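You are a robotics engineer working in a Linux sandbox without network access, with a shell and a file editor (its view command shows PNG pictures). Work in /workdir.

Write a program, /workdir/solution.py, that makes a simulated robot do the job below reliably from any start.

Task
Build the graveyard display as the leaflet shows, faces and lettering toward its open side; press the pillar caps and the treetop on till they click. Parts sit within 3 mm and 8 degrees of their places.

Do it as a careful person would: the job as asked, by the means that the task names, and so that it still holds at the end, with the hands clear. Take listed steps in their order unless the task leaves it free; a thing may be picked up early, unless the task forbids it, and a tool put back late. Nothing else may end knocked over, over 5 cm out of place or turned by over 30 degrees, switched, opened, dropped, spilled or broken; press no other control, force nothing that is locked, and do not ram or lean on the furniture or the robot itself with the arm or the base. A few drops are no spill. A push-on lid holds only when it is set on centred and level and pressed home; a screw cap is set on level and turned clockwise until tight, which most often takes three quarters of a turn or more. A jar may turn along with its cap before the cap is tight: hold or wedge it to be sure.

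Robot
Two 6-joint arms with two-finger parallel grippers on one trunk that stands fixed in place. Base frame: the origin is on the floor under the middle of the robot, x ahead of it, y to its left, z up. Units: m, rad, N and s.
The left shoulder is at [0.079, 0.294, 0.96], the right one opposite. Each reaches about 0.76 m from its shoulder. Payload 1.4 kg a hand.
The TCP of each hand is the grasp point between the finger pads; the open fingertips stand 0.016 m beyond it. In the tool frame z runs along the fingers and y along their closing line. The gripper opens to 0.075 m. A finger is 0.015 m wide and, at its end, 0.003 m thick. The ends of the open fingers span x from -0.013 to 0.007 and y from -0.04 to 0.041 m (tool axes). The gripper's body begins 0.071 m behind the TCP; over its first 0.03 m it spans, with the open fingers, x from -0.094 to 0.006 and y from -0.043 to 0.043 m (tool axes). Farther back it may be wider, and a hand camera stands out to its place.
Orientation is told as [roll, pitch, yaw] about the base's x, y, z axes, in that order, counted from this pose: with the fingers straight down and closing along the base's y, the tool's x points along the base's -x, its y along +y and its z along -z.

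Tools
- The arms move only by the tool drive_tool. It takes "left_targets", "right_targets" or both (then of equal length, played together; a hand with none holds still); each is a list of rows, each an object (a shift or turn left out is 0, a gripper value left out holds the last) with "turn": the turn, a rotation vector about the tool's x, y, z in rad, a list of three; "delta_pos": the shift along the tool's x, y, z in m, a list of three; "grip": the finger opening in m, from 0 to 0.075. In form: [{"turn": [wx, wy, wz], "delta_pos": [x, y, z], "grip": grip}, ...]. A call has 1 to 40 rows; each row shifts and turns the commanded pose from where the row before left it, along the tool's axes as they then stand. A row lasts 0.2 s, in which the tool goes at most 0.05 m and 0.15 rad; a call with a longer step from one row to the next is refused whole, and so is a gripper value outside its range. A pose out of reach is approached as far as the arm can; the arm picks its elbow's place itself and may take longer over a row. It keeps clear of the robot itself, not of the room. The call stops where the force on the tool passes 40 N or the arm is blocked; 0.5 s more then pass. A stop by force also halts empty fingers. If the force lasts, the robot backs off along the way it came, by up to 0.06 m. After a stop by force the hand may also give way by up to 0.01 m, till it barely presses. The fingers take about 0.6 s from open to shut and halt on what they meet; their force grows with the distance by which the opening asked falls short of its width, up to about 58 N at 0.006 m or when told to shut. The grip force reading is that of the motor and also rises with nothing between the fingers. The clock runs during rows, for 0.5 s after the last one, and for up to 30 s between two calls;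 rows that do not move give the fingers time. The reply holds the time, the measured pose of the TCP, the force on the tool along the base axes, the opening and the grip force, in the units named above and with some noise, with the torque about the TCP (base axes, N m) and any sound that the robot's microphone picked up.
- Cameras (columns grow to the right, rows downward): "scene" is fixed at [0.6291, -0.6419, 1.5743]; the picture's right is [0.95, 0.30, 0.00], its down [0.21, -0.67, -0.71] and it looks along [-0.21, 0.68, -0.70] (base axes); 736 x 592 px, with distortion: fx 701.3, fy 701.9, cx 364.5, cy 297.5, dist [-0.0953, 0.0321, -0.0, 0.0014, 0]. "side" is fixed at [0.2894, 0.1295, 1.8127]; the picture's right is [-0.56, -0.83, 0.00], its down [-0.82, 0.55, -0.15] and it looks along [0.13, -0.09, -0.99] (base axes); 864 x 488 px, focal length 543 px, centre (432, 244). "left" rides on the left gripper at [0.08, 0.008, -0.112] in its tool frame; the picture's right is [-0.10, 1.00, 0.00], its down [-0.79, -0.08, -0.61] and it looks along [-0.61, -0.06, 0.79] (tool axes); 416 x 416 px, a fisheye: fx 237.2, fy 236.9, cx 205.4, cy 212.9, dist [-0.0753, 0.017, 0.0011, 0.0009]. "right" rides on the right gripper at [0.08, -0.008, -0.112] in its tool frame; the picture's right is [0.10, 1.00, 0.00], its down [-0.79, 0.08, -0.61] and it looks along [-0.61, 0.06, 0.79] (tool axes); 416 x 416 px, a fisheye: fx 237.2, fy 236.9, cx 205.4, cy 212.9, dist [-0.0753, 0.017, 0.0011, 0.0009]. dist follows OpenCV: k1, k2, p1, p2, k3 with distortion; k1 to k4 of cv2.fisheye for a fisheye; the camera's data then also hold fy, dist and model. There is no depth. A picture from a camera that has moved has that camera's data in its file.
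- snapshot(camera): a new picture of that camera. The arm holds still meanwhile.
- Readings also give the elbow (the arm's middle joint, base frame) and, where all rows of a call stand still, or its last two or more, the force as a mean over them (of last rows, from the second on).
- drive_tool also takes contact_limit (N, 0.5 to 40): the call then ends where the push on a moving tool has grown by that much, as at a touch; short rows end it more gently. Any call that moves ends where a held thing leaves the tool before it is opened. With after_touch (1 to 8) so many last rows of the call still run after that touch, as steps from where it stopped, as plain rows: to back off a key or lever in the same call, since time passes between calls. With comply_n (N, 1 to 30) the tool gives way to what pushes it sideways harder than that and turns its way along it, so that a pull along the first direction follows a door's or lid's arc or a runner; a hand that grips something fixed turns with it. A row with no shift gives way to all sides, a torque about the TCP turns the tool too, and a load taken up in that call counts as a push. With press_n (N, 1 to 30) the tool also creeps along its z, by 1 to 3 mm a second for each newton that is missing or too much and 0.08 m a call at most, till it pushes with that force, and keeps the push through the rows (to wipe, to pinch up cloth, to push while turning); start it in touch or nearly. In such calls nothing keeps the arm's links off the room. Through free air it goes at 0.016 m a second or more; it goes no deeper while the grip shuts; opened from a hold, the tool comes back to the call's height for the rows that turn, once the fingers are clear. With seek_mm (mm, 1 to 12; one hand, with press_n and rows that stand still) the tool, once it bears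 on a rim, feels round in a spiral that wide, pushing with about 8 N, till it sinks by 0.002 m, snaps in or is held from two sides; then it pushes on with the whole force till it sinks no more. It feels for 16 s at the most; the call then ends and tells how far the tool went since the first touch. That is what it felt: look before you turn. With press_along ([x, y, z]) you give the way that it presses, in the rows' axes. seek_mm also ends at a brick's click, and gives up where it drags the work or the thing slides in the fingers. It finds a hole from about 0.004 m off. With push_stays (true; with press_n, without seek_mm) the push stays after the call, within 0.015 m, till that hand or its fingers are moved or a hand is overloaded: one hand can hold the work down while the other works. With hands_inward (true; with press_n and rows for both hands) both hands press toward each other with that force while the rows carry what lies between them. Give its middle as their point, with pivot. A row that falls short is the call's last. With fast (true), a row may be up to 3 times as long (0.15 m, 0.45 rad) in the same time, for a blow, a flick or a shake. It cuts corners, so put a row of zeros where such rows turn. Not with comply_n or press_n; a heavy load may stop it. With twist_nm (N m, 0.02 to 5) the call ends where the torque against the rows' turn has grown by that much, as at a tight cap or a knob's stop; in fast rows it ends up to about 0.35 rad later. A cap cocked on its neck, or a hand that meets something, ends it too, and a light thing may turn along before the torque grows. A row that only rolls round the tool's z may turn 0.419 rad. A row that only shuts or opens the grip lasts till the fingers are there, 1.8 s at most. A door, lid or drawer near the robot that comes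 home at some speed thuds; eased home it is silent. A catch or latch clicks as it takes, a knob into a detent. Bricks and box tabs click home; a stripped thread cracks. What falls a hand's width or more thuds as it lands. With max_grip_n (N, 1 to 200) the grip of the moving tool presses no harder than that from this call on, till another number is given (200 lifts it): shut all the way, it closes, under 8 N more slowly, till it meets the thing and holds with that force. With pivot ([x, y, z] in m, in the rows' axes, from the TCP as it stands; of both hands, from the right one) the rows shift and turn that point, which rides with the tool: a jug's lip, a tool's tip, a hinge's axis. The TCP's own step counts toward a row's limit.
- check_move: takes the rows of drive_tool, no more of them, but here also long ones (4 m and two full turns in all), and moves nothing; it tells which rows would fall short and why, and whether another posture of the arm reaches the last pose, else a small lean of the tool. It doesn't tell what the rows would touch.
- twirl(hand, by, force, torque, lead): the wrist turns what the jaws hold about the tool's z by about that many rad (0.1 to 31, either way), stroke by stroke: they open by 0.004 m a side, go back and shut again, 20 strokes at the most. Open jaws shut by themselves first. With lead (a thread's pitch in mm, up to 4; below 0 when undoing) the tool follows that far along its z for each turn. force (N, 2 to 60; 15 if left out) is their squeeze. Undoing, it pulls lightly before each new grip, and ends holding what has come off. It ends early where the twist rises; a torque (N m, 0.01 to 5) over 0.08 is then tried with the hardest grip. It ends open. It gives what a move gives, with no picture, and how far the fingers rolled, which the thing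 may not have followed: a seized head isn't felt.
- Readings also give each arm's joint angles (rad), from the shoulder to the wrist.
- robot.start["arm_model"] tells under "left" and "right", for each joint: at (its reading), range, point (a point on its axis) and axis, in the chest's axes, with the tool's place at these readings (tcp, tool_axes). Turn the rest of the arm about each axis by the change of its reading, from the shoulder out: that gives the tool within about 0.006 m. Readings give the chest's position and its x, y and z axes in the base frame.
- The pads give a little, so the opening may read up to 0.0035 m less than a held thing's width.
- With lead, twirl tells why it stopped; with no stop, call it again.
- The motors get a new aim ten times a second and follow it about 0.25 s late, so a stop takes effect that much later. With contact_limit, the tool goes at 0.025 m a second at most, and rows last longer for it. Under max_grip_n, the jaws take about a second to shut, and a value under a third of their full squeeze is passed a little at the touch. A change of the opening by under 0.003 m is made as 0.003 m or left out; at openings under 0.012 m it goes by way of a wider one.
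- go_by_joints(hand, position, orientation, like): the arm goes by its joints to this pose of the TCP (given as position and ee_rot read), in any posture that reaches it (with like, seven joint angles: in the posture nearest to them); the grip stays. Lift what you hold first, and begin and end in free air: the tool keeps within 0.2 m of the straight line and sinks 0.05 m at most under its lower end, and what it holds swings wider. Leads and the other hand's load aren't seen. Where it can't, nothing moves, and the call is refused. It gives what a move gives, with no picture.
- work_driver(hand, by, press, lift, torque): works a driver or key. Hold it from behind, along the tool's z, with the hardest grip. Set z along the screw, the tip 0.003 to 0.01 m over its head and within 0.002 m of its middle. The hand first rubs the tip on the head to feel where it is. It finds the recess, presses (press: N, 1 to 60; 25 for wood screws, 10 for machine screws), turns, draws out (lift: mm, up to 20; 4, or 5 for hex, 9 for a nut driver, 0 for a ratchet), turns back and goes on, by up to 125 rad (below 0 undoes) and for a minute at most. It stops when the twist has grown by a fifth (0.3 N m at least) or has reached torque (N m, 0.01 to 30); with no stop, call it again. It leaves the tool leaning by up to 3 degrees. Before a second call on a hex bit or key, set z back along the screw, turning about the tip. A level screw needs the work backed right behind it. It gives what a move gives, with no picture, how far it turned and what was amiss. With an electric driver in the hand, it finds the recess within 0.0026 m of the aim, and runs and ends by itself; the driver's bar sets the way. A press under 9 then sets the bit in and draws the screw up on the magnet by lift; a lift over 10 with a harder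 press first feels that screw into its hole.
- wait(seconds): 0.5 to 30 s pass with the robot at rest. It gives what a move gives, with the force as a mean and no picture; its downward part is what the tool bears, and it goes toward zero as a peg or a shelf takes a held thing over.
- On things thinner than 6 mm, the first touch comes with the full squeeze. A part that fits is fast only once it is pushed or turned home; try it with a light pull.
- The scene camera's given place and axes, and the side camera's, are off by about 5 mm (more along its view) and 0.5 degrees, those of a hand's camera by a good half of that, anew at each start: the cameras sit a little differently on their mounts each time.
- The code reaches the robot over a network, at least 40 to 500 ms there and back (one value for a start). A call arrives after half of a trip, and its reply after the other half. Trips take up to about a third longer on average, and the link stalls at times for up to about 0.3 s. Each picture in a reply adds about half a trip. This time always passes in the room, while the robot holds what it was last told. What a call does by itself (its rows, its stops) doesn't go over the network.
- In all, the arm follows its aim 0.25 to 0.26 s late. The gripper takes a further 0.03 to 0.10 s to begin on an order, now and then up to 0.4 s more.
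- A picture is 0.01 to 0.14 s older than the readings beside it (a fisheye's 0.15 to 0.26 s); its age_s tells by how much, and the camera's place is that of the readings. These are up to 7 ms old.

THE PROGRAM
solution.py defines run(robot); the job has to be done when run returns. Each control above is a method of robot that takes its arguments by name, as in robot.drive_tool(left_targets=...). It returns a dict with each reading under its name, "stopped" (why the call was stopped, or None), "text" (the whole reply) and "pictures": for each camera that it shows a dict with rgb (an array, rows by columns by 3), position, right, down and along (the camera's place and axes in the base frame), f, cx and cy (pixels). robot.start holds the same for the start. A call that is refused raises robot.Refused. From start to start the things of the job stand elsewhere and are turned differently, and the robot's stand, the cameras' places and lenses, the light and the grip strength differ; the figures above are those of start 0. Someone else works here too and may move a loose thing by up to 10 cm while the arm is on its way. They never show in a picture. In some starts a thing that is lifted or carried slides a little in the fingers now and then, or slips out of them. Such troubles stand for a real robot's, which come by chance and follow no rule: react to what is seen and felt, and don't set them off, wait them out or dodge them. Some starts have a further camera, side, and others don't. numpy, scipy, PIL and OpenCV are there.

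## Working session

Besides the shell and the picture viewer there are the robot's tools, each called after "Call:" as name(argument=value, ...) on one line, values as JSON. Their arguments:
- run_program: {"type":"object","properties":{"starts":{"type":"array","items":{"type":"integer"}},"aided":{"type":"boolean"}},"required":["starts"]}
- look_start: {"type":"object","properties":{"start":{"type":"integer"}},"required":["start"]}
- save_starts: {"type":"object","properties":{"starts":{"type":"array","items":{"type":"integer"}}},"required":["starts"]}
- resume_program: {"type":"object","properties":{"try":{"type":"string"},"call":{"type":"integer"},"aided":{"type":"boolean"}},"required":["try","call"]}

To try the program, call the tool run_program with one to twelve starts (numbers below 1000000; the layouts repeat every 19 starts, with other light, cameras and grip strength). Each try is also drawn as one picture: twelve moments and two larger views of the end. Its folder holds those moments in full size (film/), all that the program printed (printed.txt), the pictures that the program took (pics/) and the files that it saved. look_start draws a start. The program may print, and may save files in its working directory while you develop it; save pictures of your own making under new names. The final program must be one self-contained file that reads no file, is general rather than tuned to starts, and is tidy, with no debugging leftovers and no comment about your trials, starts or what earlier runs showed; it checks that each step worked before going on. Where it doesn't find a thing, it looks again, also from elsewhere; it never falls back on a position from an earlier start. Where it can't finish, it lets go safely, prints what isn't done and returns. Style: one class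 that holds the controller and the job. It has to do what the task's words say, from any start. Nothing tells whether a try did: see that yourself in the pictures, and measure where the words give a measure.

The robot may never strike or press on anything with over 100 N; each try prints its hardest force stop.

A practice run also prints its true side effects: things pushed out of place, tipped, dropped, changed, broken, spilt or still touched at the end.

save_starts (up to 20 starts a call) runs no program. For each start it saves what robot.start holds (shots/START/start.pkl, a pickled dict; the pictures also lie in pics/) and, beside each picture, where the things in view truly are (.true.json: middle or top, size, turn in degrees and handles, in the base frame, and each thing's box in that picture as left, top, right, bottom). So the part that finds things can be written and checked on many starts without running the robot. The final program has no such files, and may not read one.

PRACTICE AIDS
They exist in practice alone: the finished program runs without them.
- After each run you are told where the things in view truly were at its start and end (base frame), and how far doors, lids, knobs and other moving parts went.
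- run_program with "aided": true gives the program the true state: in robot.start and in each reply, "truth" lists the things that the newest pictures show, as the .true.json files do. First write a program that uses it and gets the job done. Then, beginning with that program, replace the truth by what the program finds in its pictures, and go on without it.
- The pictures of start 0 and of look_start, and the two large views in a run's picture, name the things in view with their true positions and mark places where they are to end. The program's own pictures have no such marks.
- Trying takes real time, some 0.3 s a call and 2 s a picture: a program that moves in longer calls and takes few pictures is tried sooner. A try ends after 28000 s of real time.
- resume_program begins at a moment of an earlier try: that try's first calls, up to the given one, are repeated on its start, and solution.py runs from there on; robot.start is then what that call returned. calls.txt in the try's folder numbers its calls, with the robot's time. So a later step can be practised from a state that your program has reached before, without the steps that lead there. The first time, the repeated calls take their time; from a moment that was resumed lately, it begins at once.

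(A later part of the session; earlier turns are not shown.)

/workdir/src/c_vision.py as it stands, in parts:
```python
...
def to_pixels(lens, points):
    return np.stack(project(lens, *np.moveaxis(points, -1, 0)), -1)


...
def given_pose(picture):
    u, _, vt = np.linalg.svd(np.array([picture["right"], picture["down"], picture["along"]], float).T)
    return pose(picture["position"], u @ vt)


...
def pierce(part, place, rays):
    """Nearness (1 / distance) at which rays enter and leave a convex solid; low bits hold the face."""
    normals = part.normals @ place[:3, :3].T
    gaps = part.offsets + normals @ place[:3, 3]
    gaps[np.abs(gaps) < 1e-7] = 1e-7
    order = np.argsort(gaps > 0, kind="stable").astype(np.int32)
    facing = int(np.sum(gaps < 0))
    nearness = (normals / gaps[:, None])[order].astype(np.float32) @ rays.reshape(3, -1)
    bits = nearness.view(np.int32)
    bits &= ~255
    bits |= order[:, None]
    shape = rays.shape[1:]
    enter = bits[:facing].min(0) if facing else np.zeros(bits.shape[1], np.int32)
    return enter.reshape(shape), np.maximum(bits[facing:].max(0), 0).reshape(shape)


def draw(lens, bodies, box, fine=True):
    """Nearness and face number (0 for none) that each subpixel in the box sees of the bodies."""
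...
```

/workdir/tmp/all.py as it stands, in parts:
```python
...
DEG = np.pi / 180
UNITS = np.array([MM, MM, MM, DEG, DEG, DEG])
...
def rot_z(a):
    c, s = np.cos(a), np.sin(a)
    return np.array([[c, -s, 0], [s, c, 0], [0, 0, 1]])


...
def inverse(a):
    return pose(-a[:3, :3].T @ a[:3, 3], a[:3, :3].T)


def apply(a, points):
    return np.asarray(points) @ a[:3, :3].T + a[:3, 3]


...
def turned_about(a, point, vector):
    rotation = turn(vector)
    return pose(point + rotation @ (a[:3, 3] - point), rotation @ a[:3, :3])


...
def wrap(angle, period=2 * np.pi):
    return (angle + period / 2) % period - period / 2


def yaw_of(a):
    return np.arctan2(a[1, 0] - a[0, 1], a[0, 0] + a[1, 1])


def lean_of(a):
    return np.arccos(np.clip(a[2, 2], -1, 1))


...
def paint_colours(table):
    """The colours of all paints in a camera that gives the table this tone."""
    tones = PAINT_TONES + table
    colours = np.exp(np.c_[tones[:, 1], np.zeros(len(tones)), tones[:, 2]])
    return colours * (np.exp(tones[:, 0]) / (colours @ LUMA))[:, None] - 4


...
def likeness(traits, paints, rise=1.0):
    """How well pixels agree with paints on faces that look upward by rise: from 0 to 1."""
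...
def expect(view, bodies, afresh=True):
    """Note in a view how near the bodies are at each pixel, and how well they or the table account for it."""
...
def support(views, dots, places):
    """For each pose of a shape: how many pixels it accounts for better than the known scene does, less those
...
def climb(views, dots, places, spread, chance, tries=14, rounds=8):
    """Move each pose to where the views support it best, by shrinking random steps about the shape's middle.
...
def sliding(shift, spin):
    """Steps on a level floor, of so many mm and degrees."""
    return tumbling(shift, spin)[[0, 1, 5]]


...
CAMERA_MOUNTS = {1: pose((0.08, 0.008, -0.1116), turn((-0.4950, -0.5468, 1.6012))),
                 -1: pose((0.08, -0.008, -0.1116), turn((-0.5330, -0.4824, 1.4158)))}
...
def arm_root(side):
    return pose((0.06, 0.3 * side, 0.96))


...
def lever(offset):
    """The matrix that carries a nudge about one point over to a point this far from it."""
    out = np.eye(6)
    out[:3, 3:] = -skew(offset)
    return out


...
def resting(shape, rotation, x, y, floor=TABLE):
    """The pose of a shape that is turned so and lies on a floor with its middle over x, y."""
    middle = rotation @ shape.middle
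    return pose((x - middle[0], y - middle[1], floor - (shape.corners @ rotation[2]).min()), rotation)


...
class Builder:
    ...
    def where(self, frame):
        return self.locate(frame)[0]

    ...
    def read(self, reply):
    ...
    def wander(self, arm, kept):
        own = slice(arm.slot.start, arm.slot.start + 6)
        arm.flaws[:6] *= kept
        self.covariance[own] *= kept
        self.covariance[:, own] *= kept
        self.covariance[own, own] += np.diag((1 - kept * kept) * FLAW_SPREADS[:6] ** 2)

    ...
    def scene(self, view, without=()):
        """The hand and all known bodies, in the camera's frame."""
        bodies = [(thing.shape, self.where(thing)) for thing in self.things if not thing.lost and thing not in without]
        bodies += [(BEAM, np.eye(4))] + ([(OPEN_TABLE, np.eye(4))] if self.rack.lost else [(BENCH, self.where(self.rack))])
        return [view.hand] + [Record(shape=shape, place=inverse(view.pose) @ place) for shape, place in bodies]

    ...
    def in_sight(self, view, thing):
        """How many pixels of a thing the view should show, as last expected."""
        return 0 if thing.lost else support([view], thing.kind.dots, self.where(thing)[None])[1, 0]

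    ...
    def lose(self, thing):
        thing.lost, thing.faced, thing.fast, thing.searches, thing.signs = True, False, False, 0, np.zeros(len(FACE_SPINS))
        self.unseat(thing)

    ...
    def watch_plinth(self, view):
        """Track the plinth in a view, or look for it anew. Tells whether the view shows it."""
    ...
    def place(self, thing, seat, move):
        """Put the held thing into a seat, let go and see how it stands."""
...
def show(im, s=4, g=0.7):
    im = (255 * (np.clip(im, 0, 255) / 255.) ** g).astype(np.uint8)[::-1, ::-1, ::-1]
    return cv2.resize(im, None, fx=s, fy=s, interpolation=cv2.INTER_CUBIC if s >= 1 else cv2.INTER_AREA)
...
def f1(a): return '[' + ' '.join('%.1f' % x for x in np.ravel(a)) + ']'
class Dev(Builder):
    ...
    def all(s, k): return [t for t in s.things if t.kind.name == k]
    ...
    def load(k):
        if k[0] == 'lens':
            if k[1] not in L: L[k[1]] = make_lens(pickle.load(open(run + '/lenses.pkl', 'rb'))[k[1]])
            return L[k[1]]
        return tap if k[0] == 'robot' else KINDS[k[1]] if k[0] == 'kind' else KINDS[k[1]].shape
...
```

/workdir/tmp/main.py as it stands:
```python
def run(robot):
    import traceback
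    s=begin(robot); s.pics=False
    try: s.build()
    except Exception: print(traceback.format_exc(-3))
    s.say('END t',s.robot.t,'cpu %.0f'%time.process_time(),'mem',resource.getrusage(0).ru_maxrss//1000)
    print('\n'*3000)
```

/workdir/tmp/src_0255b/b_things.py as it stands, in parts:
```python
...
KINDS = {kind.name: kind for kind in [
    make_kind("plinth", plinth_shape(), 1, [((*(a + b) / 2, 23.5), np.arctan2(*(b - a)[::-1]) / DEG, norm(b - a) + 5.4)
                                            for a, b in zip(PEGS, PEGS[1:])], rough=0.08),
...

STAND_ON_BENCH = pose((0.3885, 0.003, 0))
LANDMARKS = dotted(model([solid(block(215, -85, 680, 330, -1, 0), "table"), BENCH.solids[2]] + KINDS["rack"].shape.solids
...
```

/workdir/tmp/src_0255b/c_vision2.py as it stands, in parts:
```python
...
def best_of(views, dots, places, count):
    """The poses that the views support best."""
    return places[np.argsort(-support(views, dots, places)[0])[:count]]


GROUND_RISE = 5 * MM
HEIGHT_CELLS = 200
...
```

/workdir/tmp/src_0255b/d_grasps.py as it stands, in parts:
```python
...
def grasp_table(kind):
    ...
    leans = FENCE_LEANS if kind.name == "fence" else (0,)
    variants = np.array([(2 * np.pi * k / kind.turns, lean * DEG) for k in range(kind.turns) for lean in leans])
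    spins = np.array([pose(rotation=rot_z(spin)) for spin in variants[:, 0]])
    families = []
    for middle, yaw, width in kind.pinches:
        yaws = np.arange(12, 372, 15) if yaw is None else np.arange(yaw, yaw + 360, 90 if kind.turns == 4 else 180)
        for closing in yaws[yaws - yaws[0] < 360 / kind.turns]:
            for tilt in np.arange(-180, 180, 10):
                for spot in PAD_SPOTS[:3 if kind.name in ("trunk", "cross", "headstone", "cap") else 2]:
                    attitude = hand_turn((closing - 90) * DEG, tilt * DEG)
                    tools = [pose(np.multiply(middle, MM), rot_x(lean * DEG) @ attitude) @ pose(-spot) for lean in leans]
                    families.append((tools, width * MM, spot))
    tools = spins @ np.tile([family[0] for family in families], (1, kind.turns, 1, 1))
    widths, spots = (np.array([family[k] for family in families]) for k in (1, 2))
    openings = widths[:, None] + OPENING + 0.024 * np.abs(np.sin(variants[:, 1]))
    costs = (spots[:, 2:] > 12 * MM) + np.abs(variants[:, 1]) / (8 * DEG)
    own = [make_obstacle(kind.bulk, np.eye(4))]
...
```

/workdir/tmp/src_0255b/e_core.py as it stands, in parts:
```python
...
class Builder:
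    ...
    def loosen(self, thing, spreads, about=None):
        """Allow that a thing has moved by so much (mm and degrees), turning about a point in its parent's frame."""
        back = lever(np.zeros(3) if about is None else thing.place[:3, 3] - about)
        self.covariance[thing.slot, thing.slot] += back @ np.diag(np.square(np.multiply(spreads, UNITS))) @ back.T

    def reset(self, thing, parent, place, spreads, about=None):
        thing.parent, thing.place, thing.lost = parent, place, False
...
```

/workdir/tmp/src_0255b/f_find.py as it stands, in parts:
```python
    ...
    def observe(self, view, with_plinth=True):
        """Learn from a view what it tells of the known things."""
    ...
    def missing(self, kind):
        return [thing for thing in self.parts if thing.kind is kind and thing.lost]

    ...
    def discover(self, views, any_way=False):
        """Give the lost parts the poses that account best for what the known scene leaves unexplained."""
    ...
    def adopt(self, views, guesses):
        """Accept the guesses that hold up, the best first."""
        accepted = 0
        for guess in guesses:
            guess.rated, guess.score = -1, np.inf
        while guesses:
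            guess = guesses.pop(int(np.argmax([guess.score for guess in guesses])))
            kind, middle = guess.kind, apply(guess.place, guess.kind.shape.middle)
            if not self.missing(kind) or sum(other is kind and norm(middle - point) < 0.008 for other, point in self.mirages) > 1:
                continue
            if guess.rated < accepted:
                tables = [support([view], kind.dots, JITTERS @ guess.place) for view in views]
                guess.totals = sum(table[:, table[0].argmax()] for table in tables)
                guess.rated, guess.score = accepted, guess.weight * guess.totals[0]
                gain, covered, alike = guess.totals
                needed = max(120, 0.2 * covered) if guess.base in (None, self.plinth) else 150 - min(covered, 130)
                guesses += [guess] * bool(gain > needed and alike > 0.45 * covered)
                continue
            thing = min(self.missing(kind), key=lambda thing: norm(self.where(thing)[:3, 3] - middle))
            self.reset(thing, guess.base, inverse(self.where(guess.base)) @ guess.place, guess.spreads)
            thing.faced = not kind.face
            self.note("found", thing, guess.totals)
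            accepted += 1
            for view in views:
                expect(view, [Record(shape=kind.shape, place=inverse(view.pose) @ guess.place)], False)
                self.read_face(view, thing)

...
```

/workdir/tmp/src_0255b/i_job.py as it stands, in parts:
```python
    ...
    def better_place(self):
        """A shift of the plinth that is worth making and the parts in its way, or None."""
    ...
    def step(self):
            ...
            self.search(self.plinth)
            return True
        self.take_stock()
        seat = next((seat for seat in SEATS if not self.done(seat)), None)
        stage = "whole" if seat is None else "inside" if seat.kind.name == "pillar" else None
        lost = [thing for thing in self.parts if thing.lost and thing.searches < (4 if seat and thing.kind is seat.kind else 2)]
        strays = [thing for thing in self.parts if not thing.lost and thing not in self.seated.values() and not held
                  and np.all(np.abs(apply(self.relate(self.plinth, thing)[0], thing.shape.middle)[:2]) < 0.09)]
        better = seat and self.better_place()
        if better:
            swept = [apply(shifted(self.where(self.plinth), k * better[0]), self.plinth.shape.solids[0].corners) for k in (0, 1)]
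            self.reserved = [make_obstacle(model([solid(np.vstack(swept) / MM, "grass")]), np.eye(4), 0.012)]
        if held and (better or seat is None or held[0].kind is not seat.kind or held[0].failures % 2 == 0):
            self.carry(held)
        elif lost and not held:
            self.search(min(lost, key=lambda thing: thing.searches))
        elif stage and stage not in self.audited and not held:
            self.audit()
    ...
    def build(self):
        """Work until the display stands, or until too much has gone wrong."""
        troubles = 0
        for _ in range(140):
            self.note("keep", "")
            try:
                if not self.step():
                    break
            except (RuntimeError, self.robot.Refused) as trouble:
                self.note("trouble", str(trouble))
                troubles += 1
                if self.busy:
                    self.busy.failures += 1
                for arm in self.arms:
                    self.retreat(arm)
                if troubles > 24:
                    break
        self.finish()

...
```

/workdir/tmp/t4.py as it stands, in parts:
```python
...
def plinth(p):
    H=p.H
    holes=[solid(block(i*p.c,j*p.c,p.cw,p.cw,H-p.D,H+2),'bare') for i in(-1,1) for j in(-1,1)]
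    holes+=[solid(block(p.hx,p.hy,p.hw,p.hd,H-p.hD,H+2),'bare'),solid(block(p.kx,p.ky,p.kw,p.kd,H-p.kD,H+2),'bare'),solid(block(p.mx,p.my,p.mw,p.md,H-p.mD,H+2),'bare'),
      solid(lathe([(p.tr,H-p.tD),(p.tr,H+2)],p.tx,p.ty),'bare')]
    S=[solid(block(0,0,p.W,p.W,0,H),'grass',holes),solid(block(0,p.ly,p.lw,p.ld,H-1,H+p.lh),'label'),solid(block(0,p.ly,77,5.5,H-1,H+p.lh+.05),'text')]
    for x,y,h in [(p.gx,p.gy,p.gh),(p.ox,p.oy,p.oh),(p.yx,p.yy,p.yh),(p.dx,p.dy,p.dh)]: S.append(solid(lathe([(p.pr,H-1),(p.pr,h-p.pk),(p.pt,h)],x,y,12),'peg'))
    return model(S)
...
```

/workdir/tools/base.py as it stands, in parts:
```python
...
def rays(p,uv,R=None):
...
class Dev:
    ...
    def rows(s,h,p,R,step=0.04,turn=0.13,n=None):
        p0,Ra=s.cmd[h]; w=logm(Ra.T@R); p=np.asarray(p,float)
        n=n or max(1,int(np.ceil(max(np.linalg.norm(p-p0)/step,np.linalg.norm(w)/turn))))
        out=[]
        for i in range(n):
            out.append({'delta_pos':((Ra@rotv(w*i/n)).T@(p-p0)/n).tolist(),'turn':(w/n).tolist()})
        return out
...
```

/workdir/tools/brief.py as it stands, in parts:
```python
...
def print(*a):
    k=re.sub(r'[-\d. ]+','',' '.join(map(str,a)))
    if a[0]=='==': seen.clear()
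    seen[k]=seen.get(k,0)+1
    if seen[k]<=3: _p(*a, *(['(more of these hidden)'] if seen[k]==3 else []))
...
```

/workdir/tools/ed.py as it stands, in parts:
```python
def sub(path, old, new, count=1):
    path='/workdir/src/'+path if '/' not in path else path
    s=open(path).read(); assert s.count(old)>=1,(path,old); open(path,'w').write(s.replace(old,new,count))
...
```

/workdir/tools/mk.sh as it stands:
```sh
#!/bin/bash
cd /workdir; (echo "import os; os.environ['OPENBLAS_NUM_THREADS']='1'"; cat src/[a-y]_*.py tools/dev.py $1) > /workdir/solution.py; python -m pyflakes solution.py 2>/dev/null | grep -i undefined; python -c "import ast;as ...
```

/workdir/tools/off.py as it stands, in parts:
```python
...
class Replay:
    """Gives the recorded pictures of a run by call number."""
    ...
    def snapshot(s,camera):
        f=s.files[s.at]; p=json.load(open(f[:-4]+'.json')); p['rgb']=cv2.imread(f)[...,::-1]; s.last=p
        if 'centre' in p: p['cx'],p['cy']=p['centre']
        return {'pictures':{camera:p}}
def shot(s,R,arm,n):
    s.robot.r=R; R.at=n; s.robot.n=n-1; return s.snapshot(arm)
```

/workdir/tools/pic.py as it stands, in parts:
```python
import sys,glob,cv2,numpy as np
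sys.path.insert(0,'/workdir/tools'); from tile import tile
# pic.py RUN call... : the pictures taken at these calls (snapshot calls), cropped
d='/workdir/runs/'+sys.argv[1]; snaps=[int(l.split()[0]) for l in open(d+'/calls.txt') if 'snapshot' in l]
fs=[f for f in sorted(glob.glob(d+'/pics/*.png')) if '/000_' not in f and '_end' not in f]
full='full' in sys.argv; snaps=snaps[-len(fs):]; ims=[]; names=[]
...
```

```bash
cd /workdir && PYTHONPATH=tools python - <<'E'
from ed import *
sub('src/e_core.py','''        back = lever(np.zeros(3) if about is None else thing.place[:3, 3] - about)
        self.covariance[thing.slot, thing.slot] += back @ np.diag(np.square(np.multiply(spreads, UNITS))) @ back.T
''','''        back = lever(np.zeros(3) if about is None else thing.place[:3, 3] - about)
        spreads = np.multiply(spreads, UNITS) * (RACK_PLAY if thing.parent is self.rack else 1)
        self.covariance[thing.slot, thing.slot] += back @ np.diag(spreads ** 2) @ back.T
''')
sub('src/b_things.py','''STAND_ON_BENCH =''','''RACK_PLAY = np.array([1.5, 0.5, 0, 2, 0, 0.2])
STAND_ON_BENCH =''')
sub('src/d_grasps.py','''("trunk", "cross", "headstone", "cap")''','''("plinth", "trunk", "cross", "headstone", "cap")''')
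sub('src/b_things.py','''(a + b) / 2, 23.5)''','''(a + b) / 2, 24)''')
E
python tmp/t76.py
```

```text
/workdir/runs/035_start2/state_0317.pkl
[[ 0.87  0.01 -0.49  0.56]
 [-0.49  0.02 -0.87  0.01]
 [ 0.    1.    0.02  0.74]
 [ 0.    0.    0.    1.  ]]
[ 0 28]
right tilt 19 bear 60 0.0105 inf [('beam', -5.3), ('furn', -5.3), ('rack', -5.3)]
right tilt 19 bear 60 0.0135 inf [('stand', -0.9)]
right tilt 29 bear 61 0.0105 0.5 [('beam', -7.5), ('furn', -7.5), ('rack', -7.5)]
right tilt 29 bear 61 0.0135 0.5 [('stand', -1.4), ('trunk', -0.2)]
right tilt 39 bear 61 0.0105 0.3 [('beam', -9.0), ('furn', -9.0), ('rack', -9.0)]
right tilt 39 bear 61 0.0135 0.3 [('beam', -0.5), ('furn', -0.5), ('rack', -0.5)]
right tilt 49 bear 61 0.0105 0.3 [('beam', -9.8), ('furn', -9.8), ('rack', -9.8)]
right tilt 49 bear 61 0.0135 0.3 [('beam', -2.0), ('furn', -2.0), ('rack', -2.0)]
right tilt 19 bear 60 0.0105 1.0 [('beam', -4.5), ('furn', -4.5), ('rack', -4.5)]
right tilt 19 bear 60 0.0135 1.1 [('stand', -5.9)]
right tilt 29 bear 61 0.0105 0.4 [('beam', -6.7), ('furn', -6.7), ('rack', -6.7)]
right tilt 29 bear 61 0.0135 0.4 [('stand', -5.9)]
right tilt 39 bear 61 0.0105 0.3 [('beam', -8.2), ('furn', -8.2), ('rack', -8.2)]
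right tilt 39 bear 61 0.0135 0.3 [('beam', 0.3), ('furn', 0.3), ('rack', 0.3)]
right tilt 49 bear 61 0.0105 0.3 [('beam', -9.0), ('furn', -9.0), ('rack', -9.0)]
right tilt 49 bear 61 0.0135 0.3 [('beam', -1.2), ('furn', -1.2), ('rack', -1.2)]
right tilt 19 bear 60 0.0135 1.0 [('beam', -4.2), ('furn', -4.2), ('rack', -4.2)]
right tilt 29 bear 61 0.0135 0.4 [('beam', -6.7), ('furn', -6.7), ('rack', -6.7)]
right tilt 39 bear 61 0.0135 0.3 [('beam', -8.7), ('furn', -8.7), ('rack', -8.7)]
right tilt 49 bear 61 0.0135 0.3 [('beam', -10.2), ('furn', -10.2), ('rack', -10.2)]
right tilt 19 bear 60 0.0105 1.1 [('stand', -6.0)]
right tilt 19 bear 60 0.0135 1.1 [('stand', -3.7)]
right tilt 29 bear 61 0.0105 0.4 [('stand', -5.9)]
right tilt 29 bear 61 0.0135 0.4 [('stand', -4.1)]
right tilt 39 bear 61 0.0105 0.3 [('beam', 0.8), ('furn', 0.8), ('rack', 0.8)]
right tilt 39 bear 61 0.0135 0.3 [('stand', -5.4)]
right tilt 49 bear 61 0.0105 0.3 [('beam', 0.0), ('furn', 0.0), ('rack', 0.0)]
right tilt 49 bear 61 0.0135 0.3 [('stand', -6.3)]
317 PLAN t0 cpu2 x:headstone [556.2 11.3] NONE
/workdir/runs/035_start0/state_0055.pkl
55 DRAG [-135.1 -35.1 0.0] 62.59 1.80 []
(104, 1) [0.05 0.05 0.06]
[30  6]
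[22  6]
left tilt 40 bear -88 0.0135 0.5 [('pillar', -9.6), ('fence', -6.0)]
left tilt 30 bear -88 0.0105 0.6 [('pillar', -8.8), ('fence', -0.5)]
left tilt 30 bear -88 0.0135 0.6 [('pillar', -7.9)]
left tilt 10 bear -88 0.0105 inf []
left tilt 10 bear -88 0.0135 inf []
left tilt 20 bear -88 0.0135 0.8 []
left tilt 30 bear -88 0.0135 0.6 []
left tilt 40 bear -88 0.0135 0.5 []
left tilt 50 bear -88 0.0135 0.4 [('fence', -5.6)]
left tilt 10 bear -6 0.0105 1.0 []
left tilt 10 bear -6 0.0135 1.1 []
left tilt 20 bear -6 0.0135 0.4 []
right tilt 50 bear 92 0.0135 2.1 []
right tilt 40 bear -6 0.0135 0.6 []
right tilt 50 bear -6 0.0135 0.4 []
right tilt 30 bear 47 0.0135 0.5 []
right tilt 40 bear 47 0.0135 0.3 []
right tilt 50 bear 47 0.0135 0.3 []
```

```bash
cd /workdir && python tools/pic.py 035_start2 12 20 28 32 36 315 full; ls shots | head -30; python - <<'E'
import json,glob
for st in range(19):
    f=glob.glob(f'/workdir/shots/{st}/pics/*scene.true.json')
    if not f: continue
    T=json.load(open(f[0])); T=T['things'] if isinstance(T,dict) else T
    print(st,[(t['name'].split()[-1][:5],[round(x*1e3) for x in t['centre']],round(t['yaw'])) for t in T if any(k in t['name'] for k in ('headstone','cross','trunk','doll'))])
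E
```

```text
53 53
0
1
10
1000
11
12
13
14
15
16
17
18
19
2
20
21
26
3
34
4
40
5
54321
6
7
8
9
0 [('heads', [524, -148, 767], -7), ('cross', [600, -141, 773], -90), ('trunk', [600, -195, 780], -90), ('doll', [715, -146, 762], -45)]
1 [('heads', [567, -131, 767], 146), ('cross', [500, -191, 773], -90), ('trunk', [500, -245, 780], -90), ('doll', [300, -212, 762], 9)]
2 [('heads', [546, -15, 745], -30), ('cross', [500, -91, 773], -90), ('trunk', [500, -145, 780], -90), ('doll', [287, -97, 762], 135)]
3 [('heads', [425, -131, 767], 92), ('cross', [500, -141, 773], -90), ('trunk', [500, -195, 780], -90), ('doll', [572, -122, 762], -49)]
4 [('heads', [495, 9, 767], 91), ('cross', [550, -41, 773], -90), ('trunk', [550, -95, 780], -90), ('doll', [591, 40, 762], -76)]
5 [('heads', [712, -264, 767], -148), ('cross', [600, -191, 773], -90), ('trunk', [600, -245, 780], -90), ('doll', [655, -303, 762], -24)]
6 [('heads', [645, -223, 767], -15), ('cross', [600, -91, 773], -90), ('trunk', [600, -145, 780], -90), ('doll', [449, 11, 762], -155)]
7 [('heads', [564, 166, 767], 111), ('cross', [771, -135, 773], -45), ('trunk', [810, -173, 780], -45), ('doll', [581, -190, 762], 87)]
8 [('heads', [454, -126, 767], -126), ('cross', [600, -91, 773], -90), ('trunk', [600, -145, 780], -90), ('doll', [494, -20, 762], -154)]
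9 [('heads', [492, 65, 767], -175), ('cross', [650, -191, 773], -90), ('trunk', [650, -245, 780], -90), ('doll', [569, -251, 762], -30)]
10 [('heads', [413, 189, 767], -87), ('cross', [650, -141, 773], -90), ('trunk', [650, -195, 780], -90), ('doll', [710, -94, 762], -59)]
11 [('heads', [483, -145, 767], -160), ('cross', [600, -141, 773], -90), ('trunk', [600, -195, 780], -90), ('doll', [668, -181, 762], 165)]
12 [('heads', [521, -247, 767], 119), ('cross', [500, -91, 773], -90), ('trunk', [500, -145, 780], -90), ('doll', [314, 182, 762], -76)]
13 [('heads', [375, -125, 767], 29), ('cross', [450, -141, 773], -90), ('trunk', [450, -195, 780], -90), ('doll', [354, -168, 762], -3)]
14 [('heads', [491, -72, 767], -62), ('cross', [650, -141, 773], -90), ('trunk', [650, -195, 780], -90), ('doll', [445, -126, 762], -110)]
15 [('heads', [443, -177, 767], 121), ('cross', [650, -241, 773], -90), ('trunk', [650, -295, 780], -90), ('doll', [460, -274, 762], -44)]
16 [('heads', [481, -67, 767], 153), ('cross', [550, -141, 773], -90), ('trunk', [550, -195, 780], -90), ('doll', [368, -140, 762], -112)]
17 [('heads', [485, 231, 767], -91), ('cross', [600, -91, 773], -90), ('trunk', [600, -145, 780], -90), ('doll', [645, -11, 762], -144)]
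18 [('heads', [390, -119, 767], 172), ('cross', [550, -141, 773], -90), ('trunk', [550, -195, 780], -90), ('doll', [594, -71, 762], -107)]
```

View /workdir/tmp/a.png

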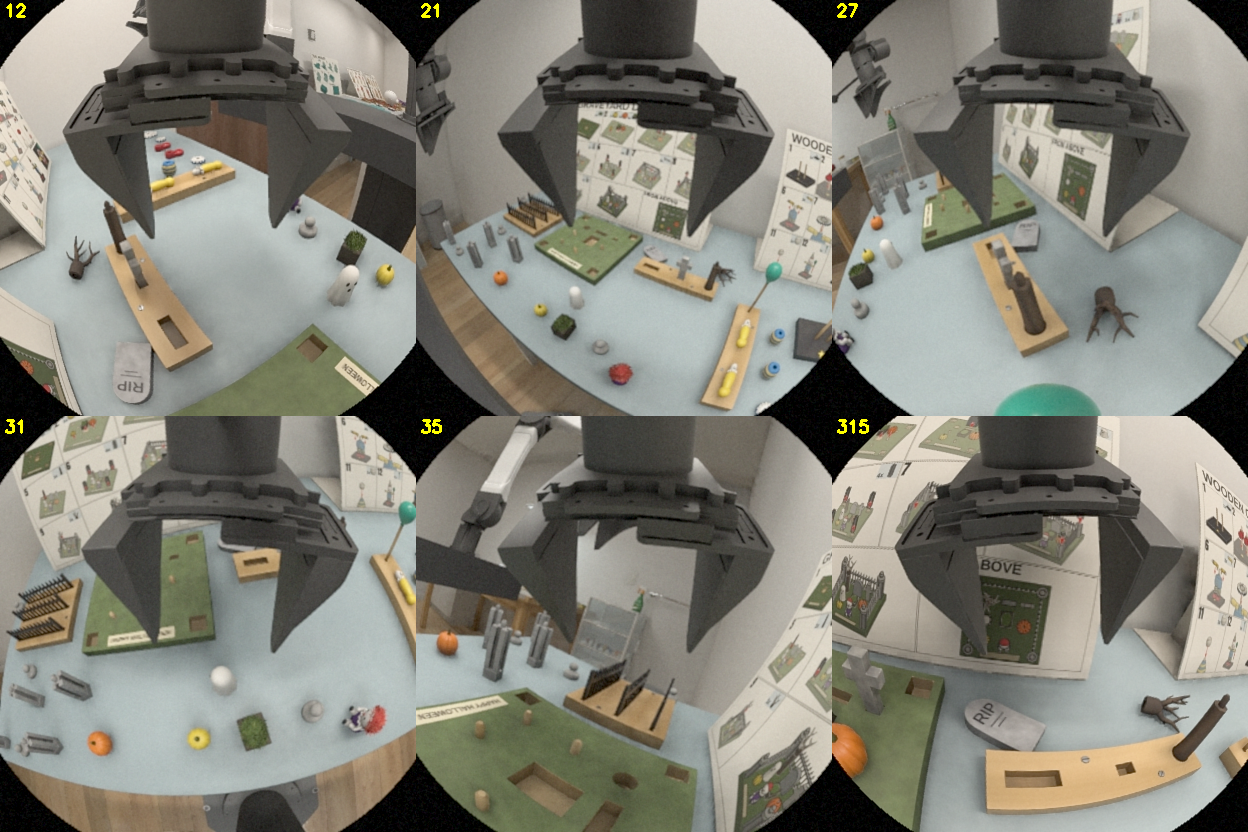

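```bash
cd /workdir && cat >> tools/off.py <<'E'
def shot2(s,R,n):
    R.at=n; name='left' if 'left' in R.files[n] else 'right'; arm=s.arms[name=='right']; p=R.snapshot(name)['pictures'][name]
    arm.position=(inverse(arm_root(arm.side)) @ given_pose(p) @ inverse(CAMERA_MOUNTS[arm.side]))[:3,3]; arm.gap=.075; arm.way=np.zeros(6); s.wander(arm,.3); return shot(s,R,arm,n)
def true_of(st,word):
    T=json.load(open(glob.glob(f'/workdir/shots/{st}/pics/*scene.true.json')[0])); T=T['things'] if isinstance(T,dict) else T
    return [t for t in T if word in t['name']]
E
cat > tmp/t78.py <<'E'
exec(open('/workdir/tools/off.py').read())
os.chdir('/workdir/tmp/out'); rows=[]
for run in ['033_start0','033_start1','033_start7','033_start9','033_start15','035_start2']:
    s=load(run,37); s.pics=False; s.say=lambda *a:None; R=Replay(run); t=s.all('doll')[0]; tr=true_of(int(run.split('start')[1]),'doll')[0]
    V=[]
    for n in R.files:
        if n>37: break
        v=shot2(s,R,n); s.watch_plinth(v); v.pose=s.where(v.arm.camera); expect(v,s.scene(v,[t]))
        if s.in_sight(v,t)>250: V.append(v)
    mid=apply(s.where(t),t.shape.middle); P=np.array([resting(t.shape,rot_z((tr['yaw']+a)*DEG),*mid[:2]) for a in range(0,360,30)])
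    Q=climb(V,t.kind.dots,P,sliding(3,1),s.chance); G=support(V,t.kind.dots,Q)
    print(' est err %.0f'%wrap(yaw_of(s.where(t))/DEG-tr['yaw'],360),len(V),'cov %.0f'%G[1,0],(G[0]/G[1].mean()*100).round().astype(int))
    V.sort(key=lambda v:-s.in_sight(v,t)); ims=[]
    for v in V[:4]:
        c=to_pixels(v.lens,apply(inverse(v.pose),mid)).astype(int); im=cv2.getRectSubPix(v.image,(64,64),tuple(map(float,c)))
        L=likeness(v.traits,0)*0; ex=np.where(v.usable,0,0); e=Record(**vars(v)); expect(e,[Record(shape=t.shape,place=inverse(v.pose)@Q[0])]); 
        nn,ff=draw(v.lens,[Record(shape=t.shape,place=inverse(v.pose)@Q[0])],(0,0,416,416),False); col=np.where(ff[0][...,None]>0,paint_colours(v.table)[t.shape.paints[ff[0]-1]],v.image).astype(np.float32)
        ims+=[show(im,2.4),show(cv2.getRectSubPix(col,(64,64),tuple(map(float,c))),2.4)]
    rows.append(np.hstack(ims+[ims[0]*0]*(8-len(ims))))
cv2.imwrite('/workdir/tmp/a.png',np.vstack(rows))
E
python tmp/t78.py
```

```text
/workdir/runs/033_start0/state_0036.pkl
 est err -12 8 cov 5790 [33 24 14 14 16 13 14  9 11 17 20 27]
/workdir/runs/033_start1/state_0036.pkl
 est err -3 10 cov 8120 [42 35 27 22 22 20 19 18 21 26 33 37]
/workdir/runs/033_start7/state_0036.pkl
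 est err 48 14 cov 16859 [42 36 32 26 23 23 20 17 19 27 32 36]
/workdir/runs/033_start9/state_0036.pkl
 est err -37 8 cov 8659 [36 26 19 16 18 18 20 18 15 23 24 30]
/workdir/runs/033_start15/state_0037.pkl
 est err 124 8 cov 9755 [39 32 24 17 18 15 19 21 18 23 30 35]
/workdir/runs/035_start2/state_0036.pkl
 est err -38 9 cov 8480 [38 31 25 19 18 18 18 19 19 24 29 34]
```

View /workdir/tmp/a.png

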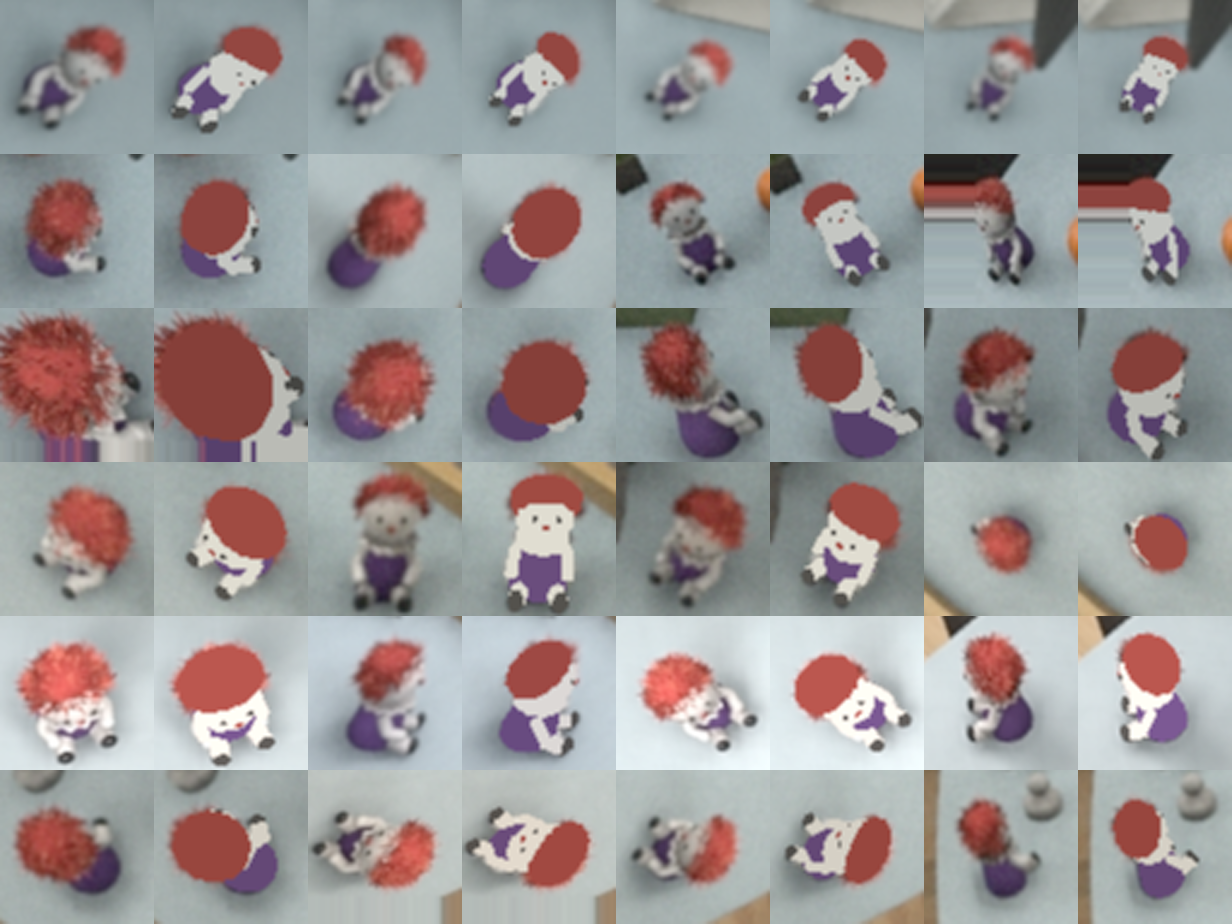

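```bash
cd /workdir && PYTHONPATH=tools python - <<'E'
from ed import *
sub('src/c_vision.py','''    normals = part.normals @ place[:3, :3].T
    gaps = part.offsets + normals @ place[:3, 3]
''','''    if rays[0].size * len(part.normals) > 2e6:
        halves = [pierce(part, place, half) for half in np.array_split(rays, 2, axis=2)]
        return [np.concatenate(layers, 1) for layers in zip(*halves)]
    normals = part.normals @ place[:3, :3].T
    gaps = part.offsets + normals @ place[:3, 3]
''')
sub('src/c_vision2.py','''GROUND_RISE =''','''def best_turned(views, kind, place, chance):
    """The best supported of the poses that a part can take on the same spot by turning on its floor."""
    views = sorted(views, key=lambda view: -support([view], kind.dots, place[None])[1, 0])[:7]
    spins = np.arange(0, 360 / (kind.turns if lean_of(place) < 10 * DEG else 1), 30) * DEG
    places = np.array([turned_about(place, apply(place, kind.shape.middle), Z * spin) for spin in spins])
    places = best_of(views, kind.dots, climb(views, kind.dots, places, sliding(3, 10), chance, 12, 5), 3)
    return best_of(views, kind.dots, climb(views, kind.dots, places, sliding(1.5, 7), chance, 20), 1)[0]


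GROUND_RISE =''')
sub('src/f_find.py','''            thing = min(self.missing(kind), key''','''            if guess.base is None:
                guess.place = best_turned(views, kind, guess.place, self.chance)
            thing = min(self.missing(kind), key''')
sub('src/i_job.py','''        better = seat and self.better_place()
''','''        patience = len(self.seated) + sum(thing.failures for thing in self.parts)
        better = seat and self.plinth.failures < 3 + patience and self.better_place()
''')
sub('src/i_job.py','troubles > 24','troubles > 30')
E
cat > tmp/t79.py <<'E'
exec(open('/workdir/tools/off.py').read())
os.chdir('/workdir/tmp/out')
for run in ['033_start7','033_start15','035_start2']:
    s=load(run,37); s.pics=False; say=s.say; s.say=lambda *a:None; R=Replay(run); V=[]
    for t in s.parts: s.lose(t)
    for n in R.files:
        if n>37: break
        V.append(s.observe(shot2(s,R,n)))
    t0=time.process_time(); s.discover(V); print('cpu',time.process_time()-t0, [t.kind.name for t in s.parts if t.lost])
    for w in ('doll','headstone','mound'):
        t=s.all(w)[0]; print(w,'yaw err %.0f'%wrap(yaw_of(s.where(t))/DEG-true_of(int(run.split('start')[1]),w)[0]['yaw'],180 if w!='doll' else 360), f1(s.where(t)[:3,2]), f1(s.where(t)[2,:3]), f1(t.signs[::36]))
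E
python tmp/t79.py
```

```text
/workdir/runs/033_start7/state_0036.pkl
cpu 6.848586832 []
doll yaw err 6 [0.0 0.0 1.0] [0.0 0.0 1.0] [0.0 0.0]
headstone yaw err -4 [0.0 0.0 1.0] [0.0 0.0 1.0] [0.0 -0.4]
mound yaw err 2 [0.0 0.0 1.0] [0.0 0.0 1.0] [0.0 0.0]
/workdir/runs/033_start15/state_0037.pkl
cpu 7.406995816 ['treetop']
doll yaw err -3 [0.0 0.0 1.0] [0.0 0.0 1.0] [0.0 0.0]
headstone yaw err 2 [0.0 0.0 1.0] [0.0 0.0 1.0] [0.2 -0.5]
mound yaw err 1 [0.0 0.0 1.0] [0.0 0.0 1.0] [0.0 0.0]
/workdir/runs/035_start2/state_0036.pkl
cpu 8.521280772000004 []
doll yaw err -4 [0.0 0.0 1.0] [0.0 0.0 1.0] [0.0 0.0]
headstone yaw err 1 [0.5 0.9 0.0] [0.0 1.0 0.0] [0.0 3.5]
mound yaw err -1 [0.0 0.0 1.0] [0.0 0.0 1.0] [0.0 0.0]
```

```bash
cd /workdir && tools/mk.sh tmp/main.py
```

```text
(no output)
```

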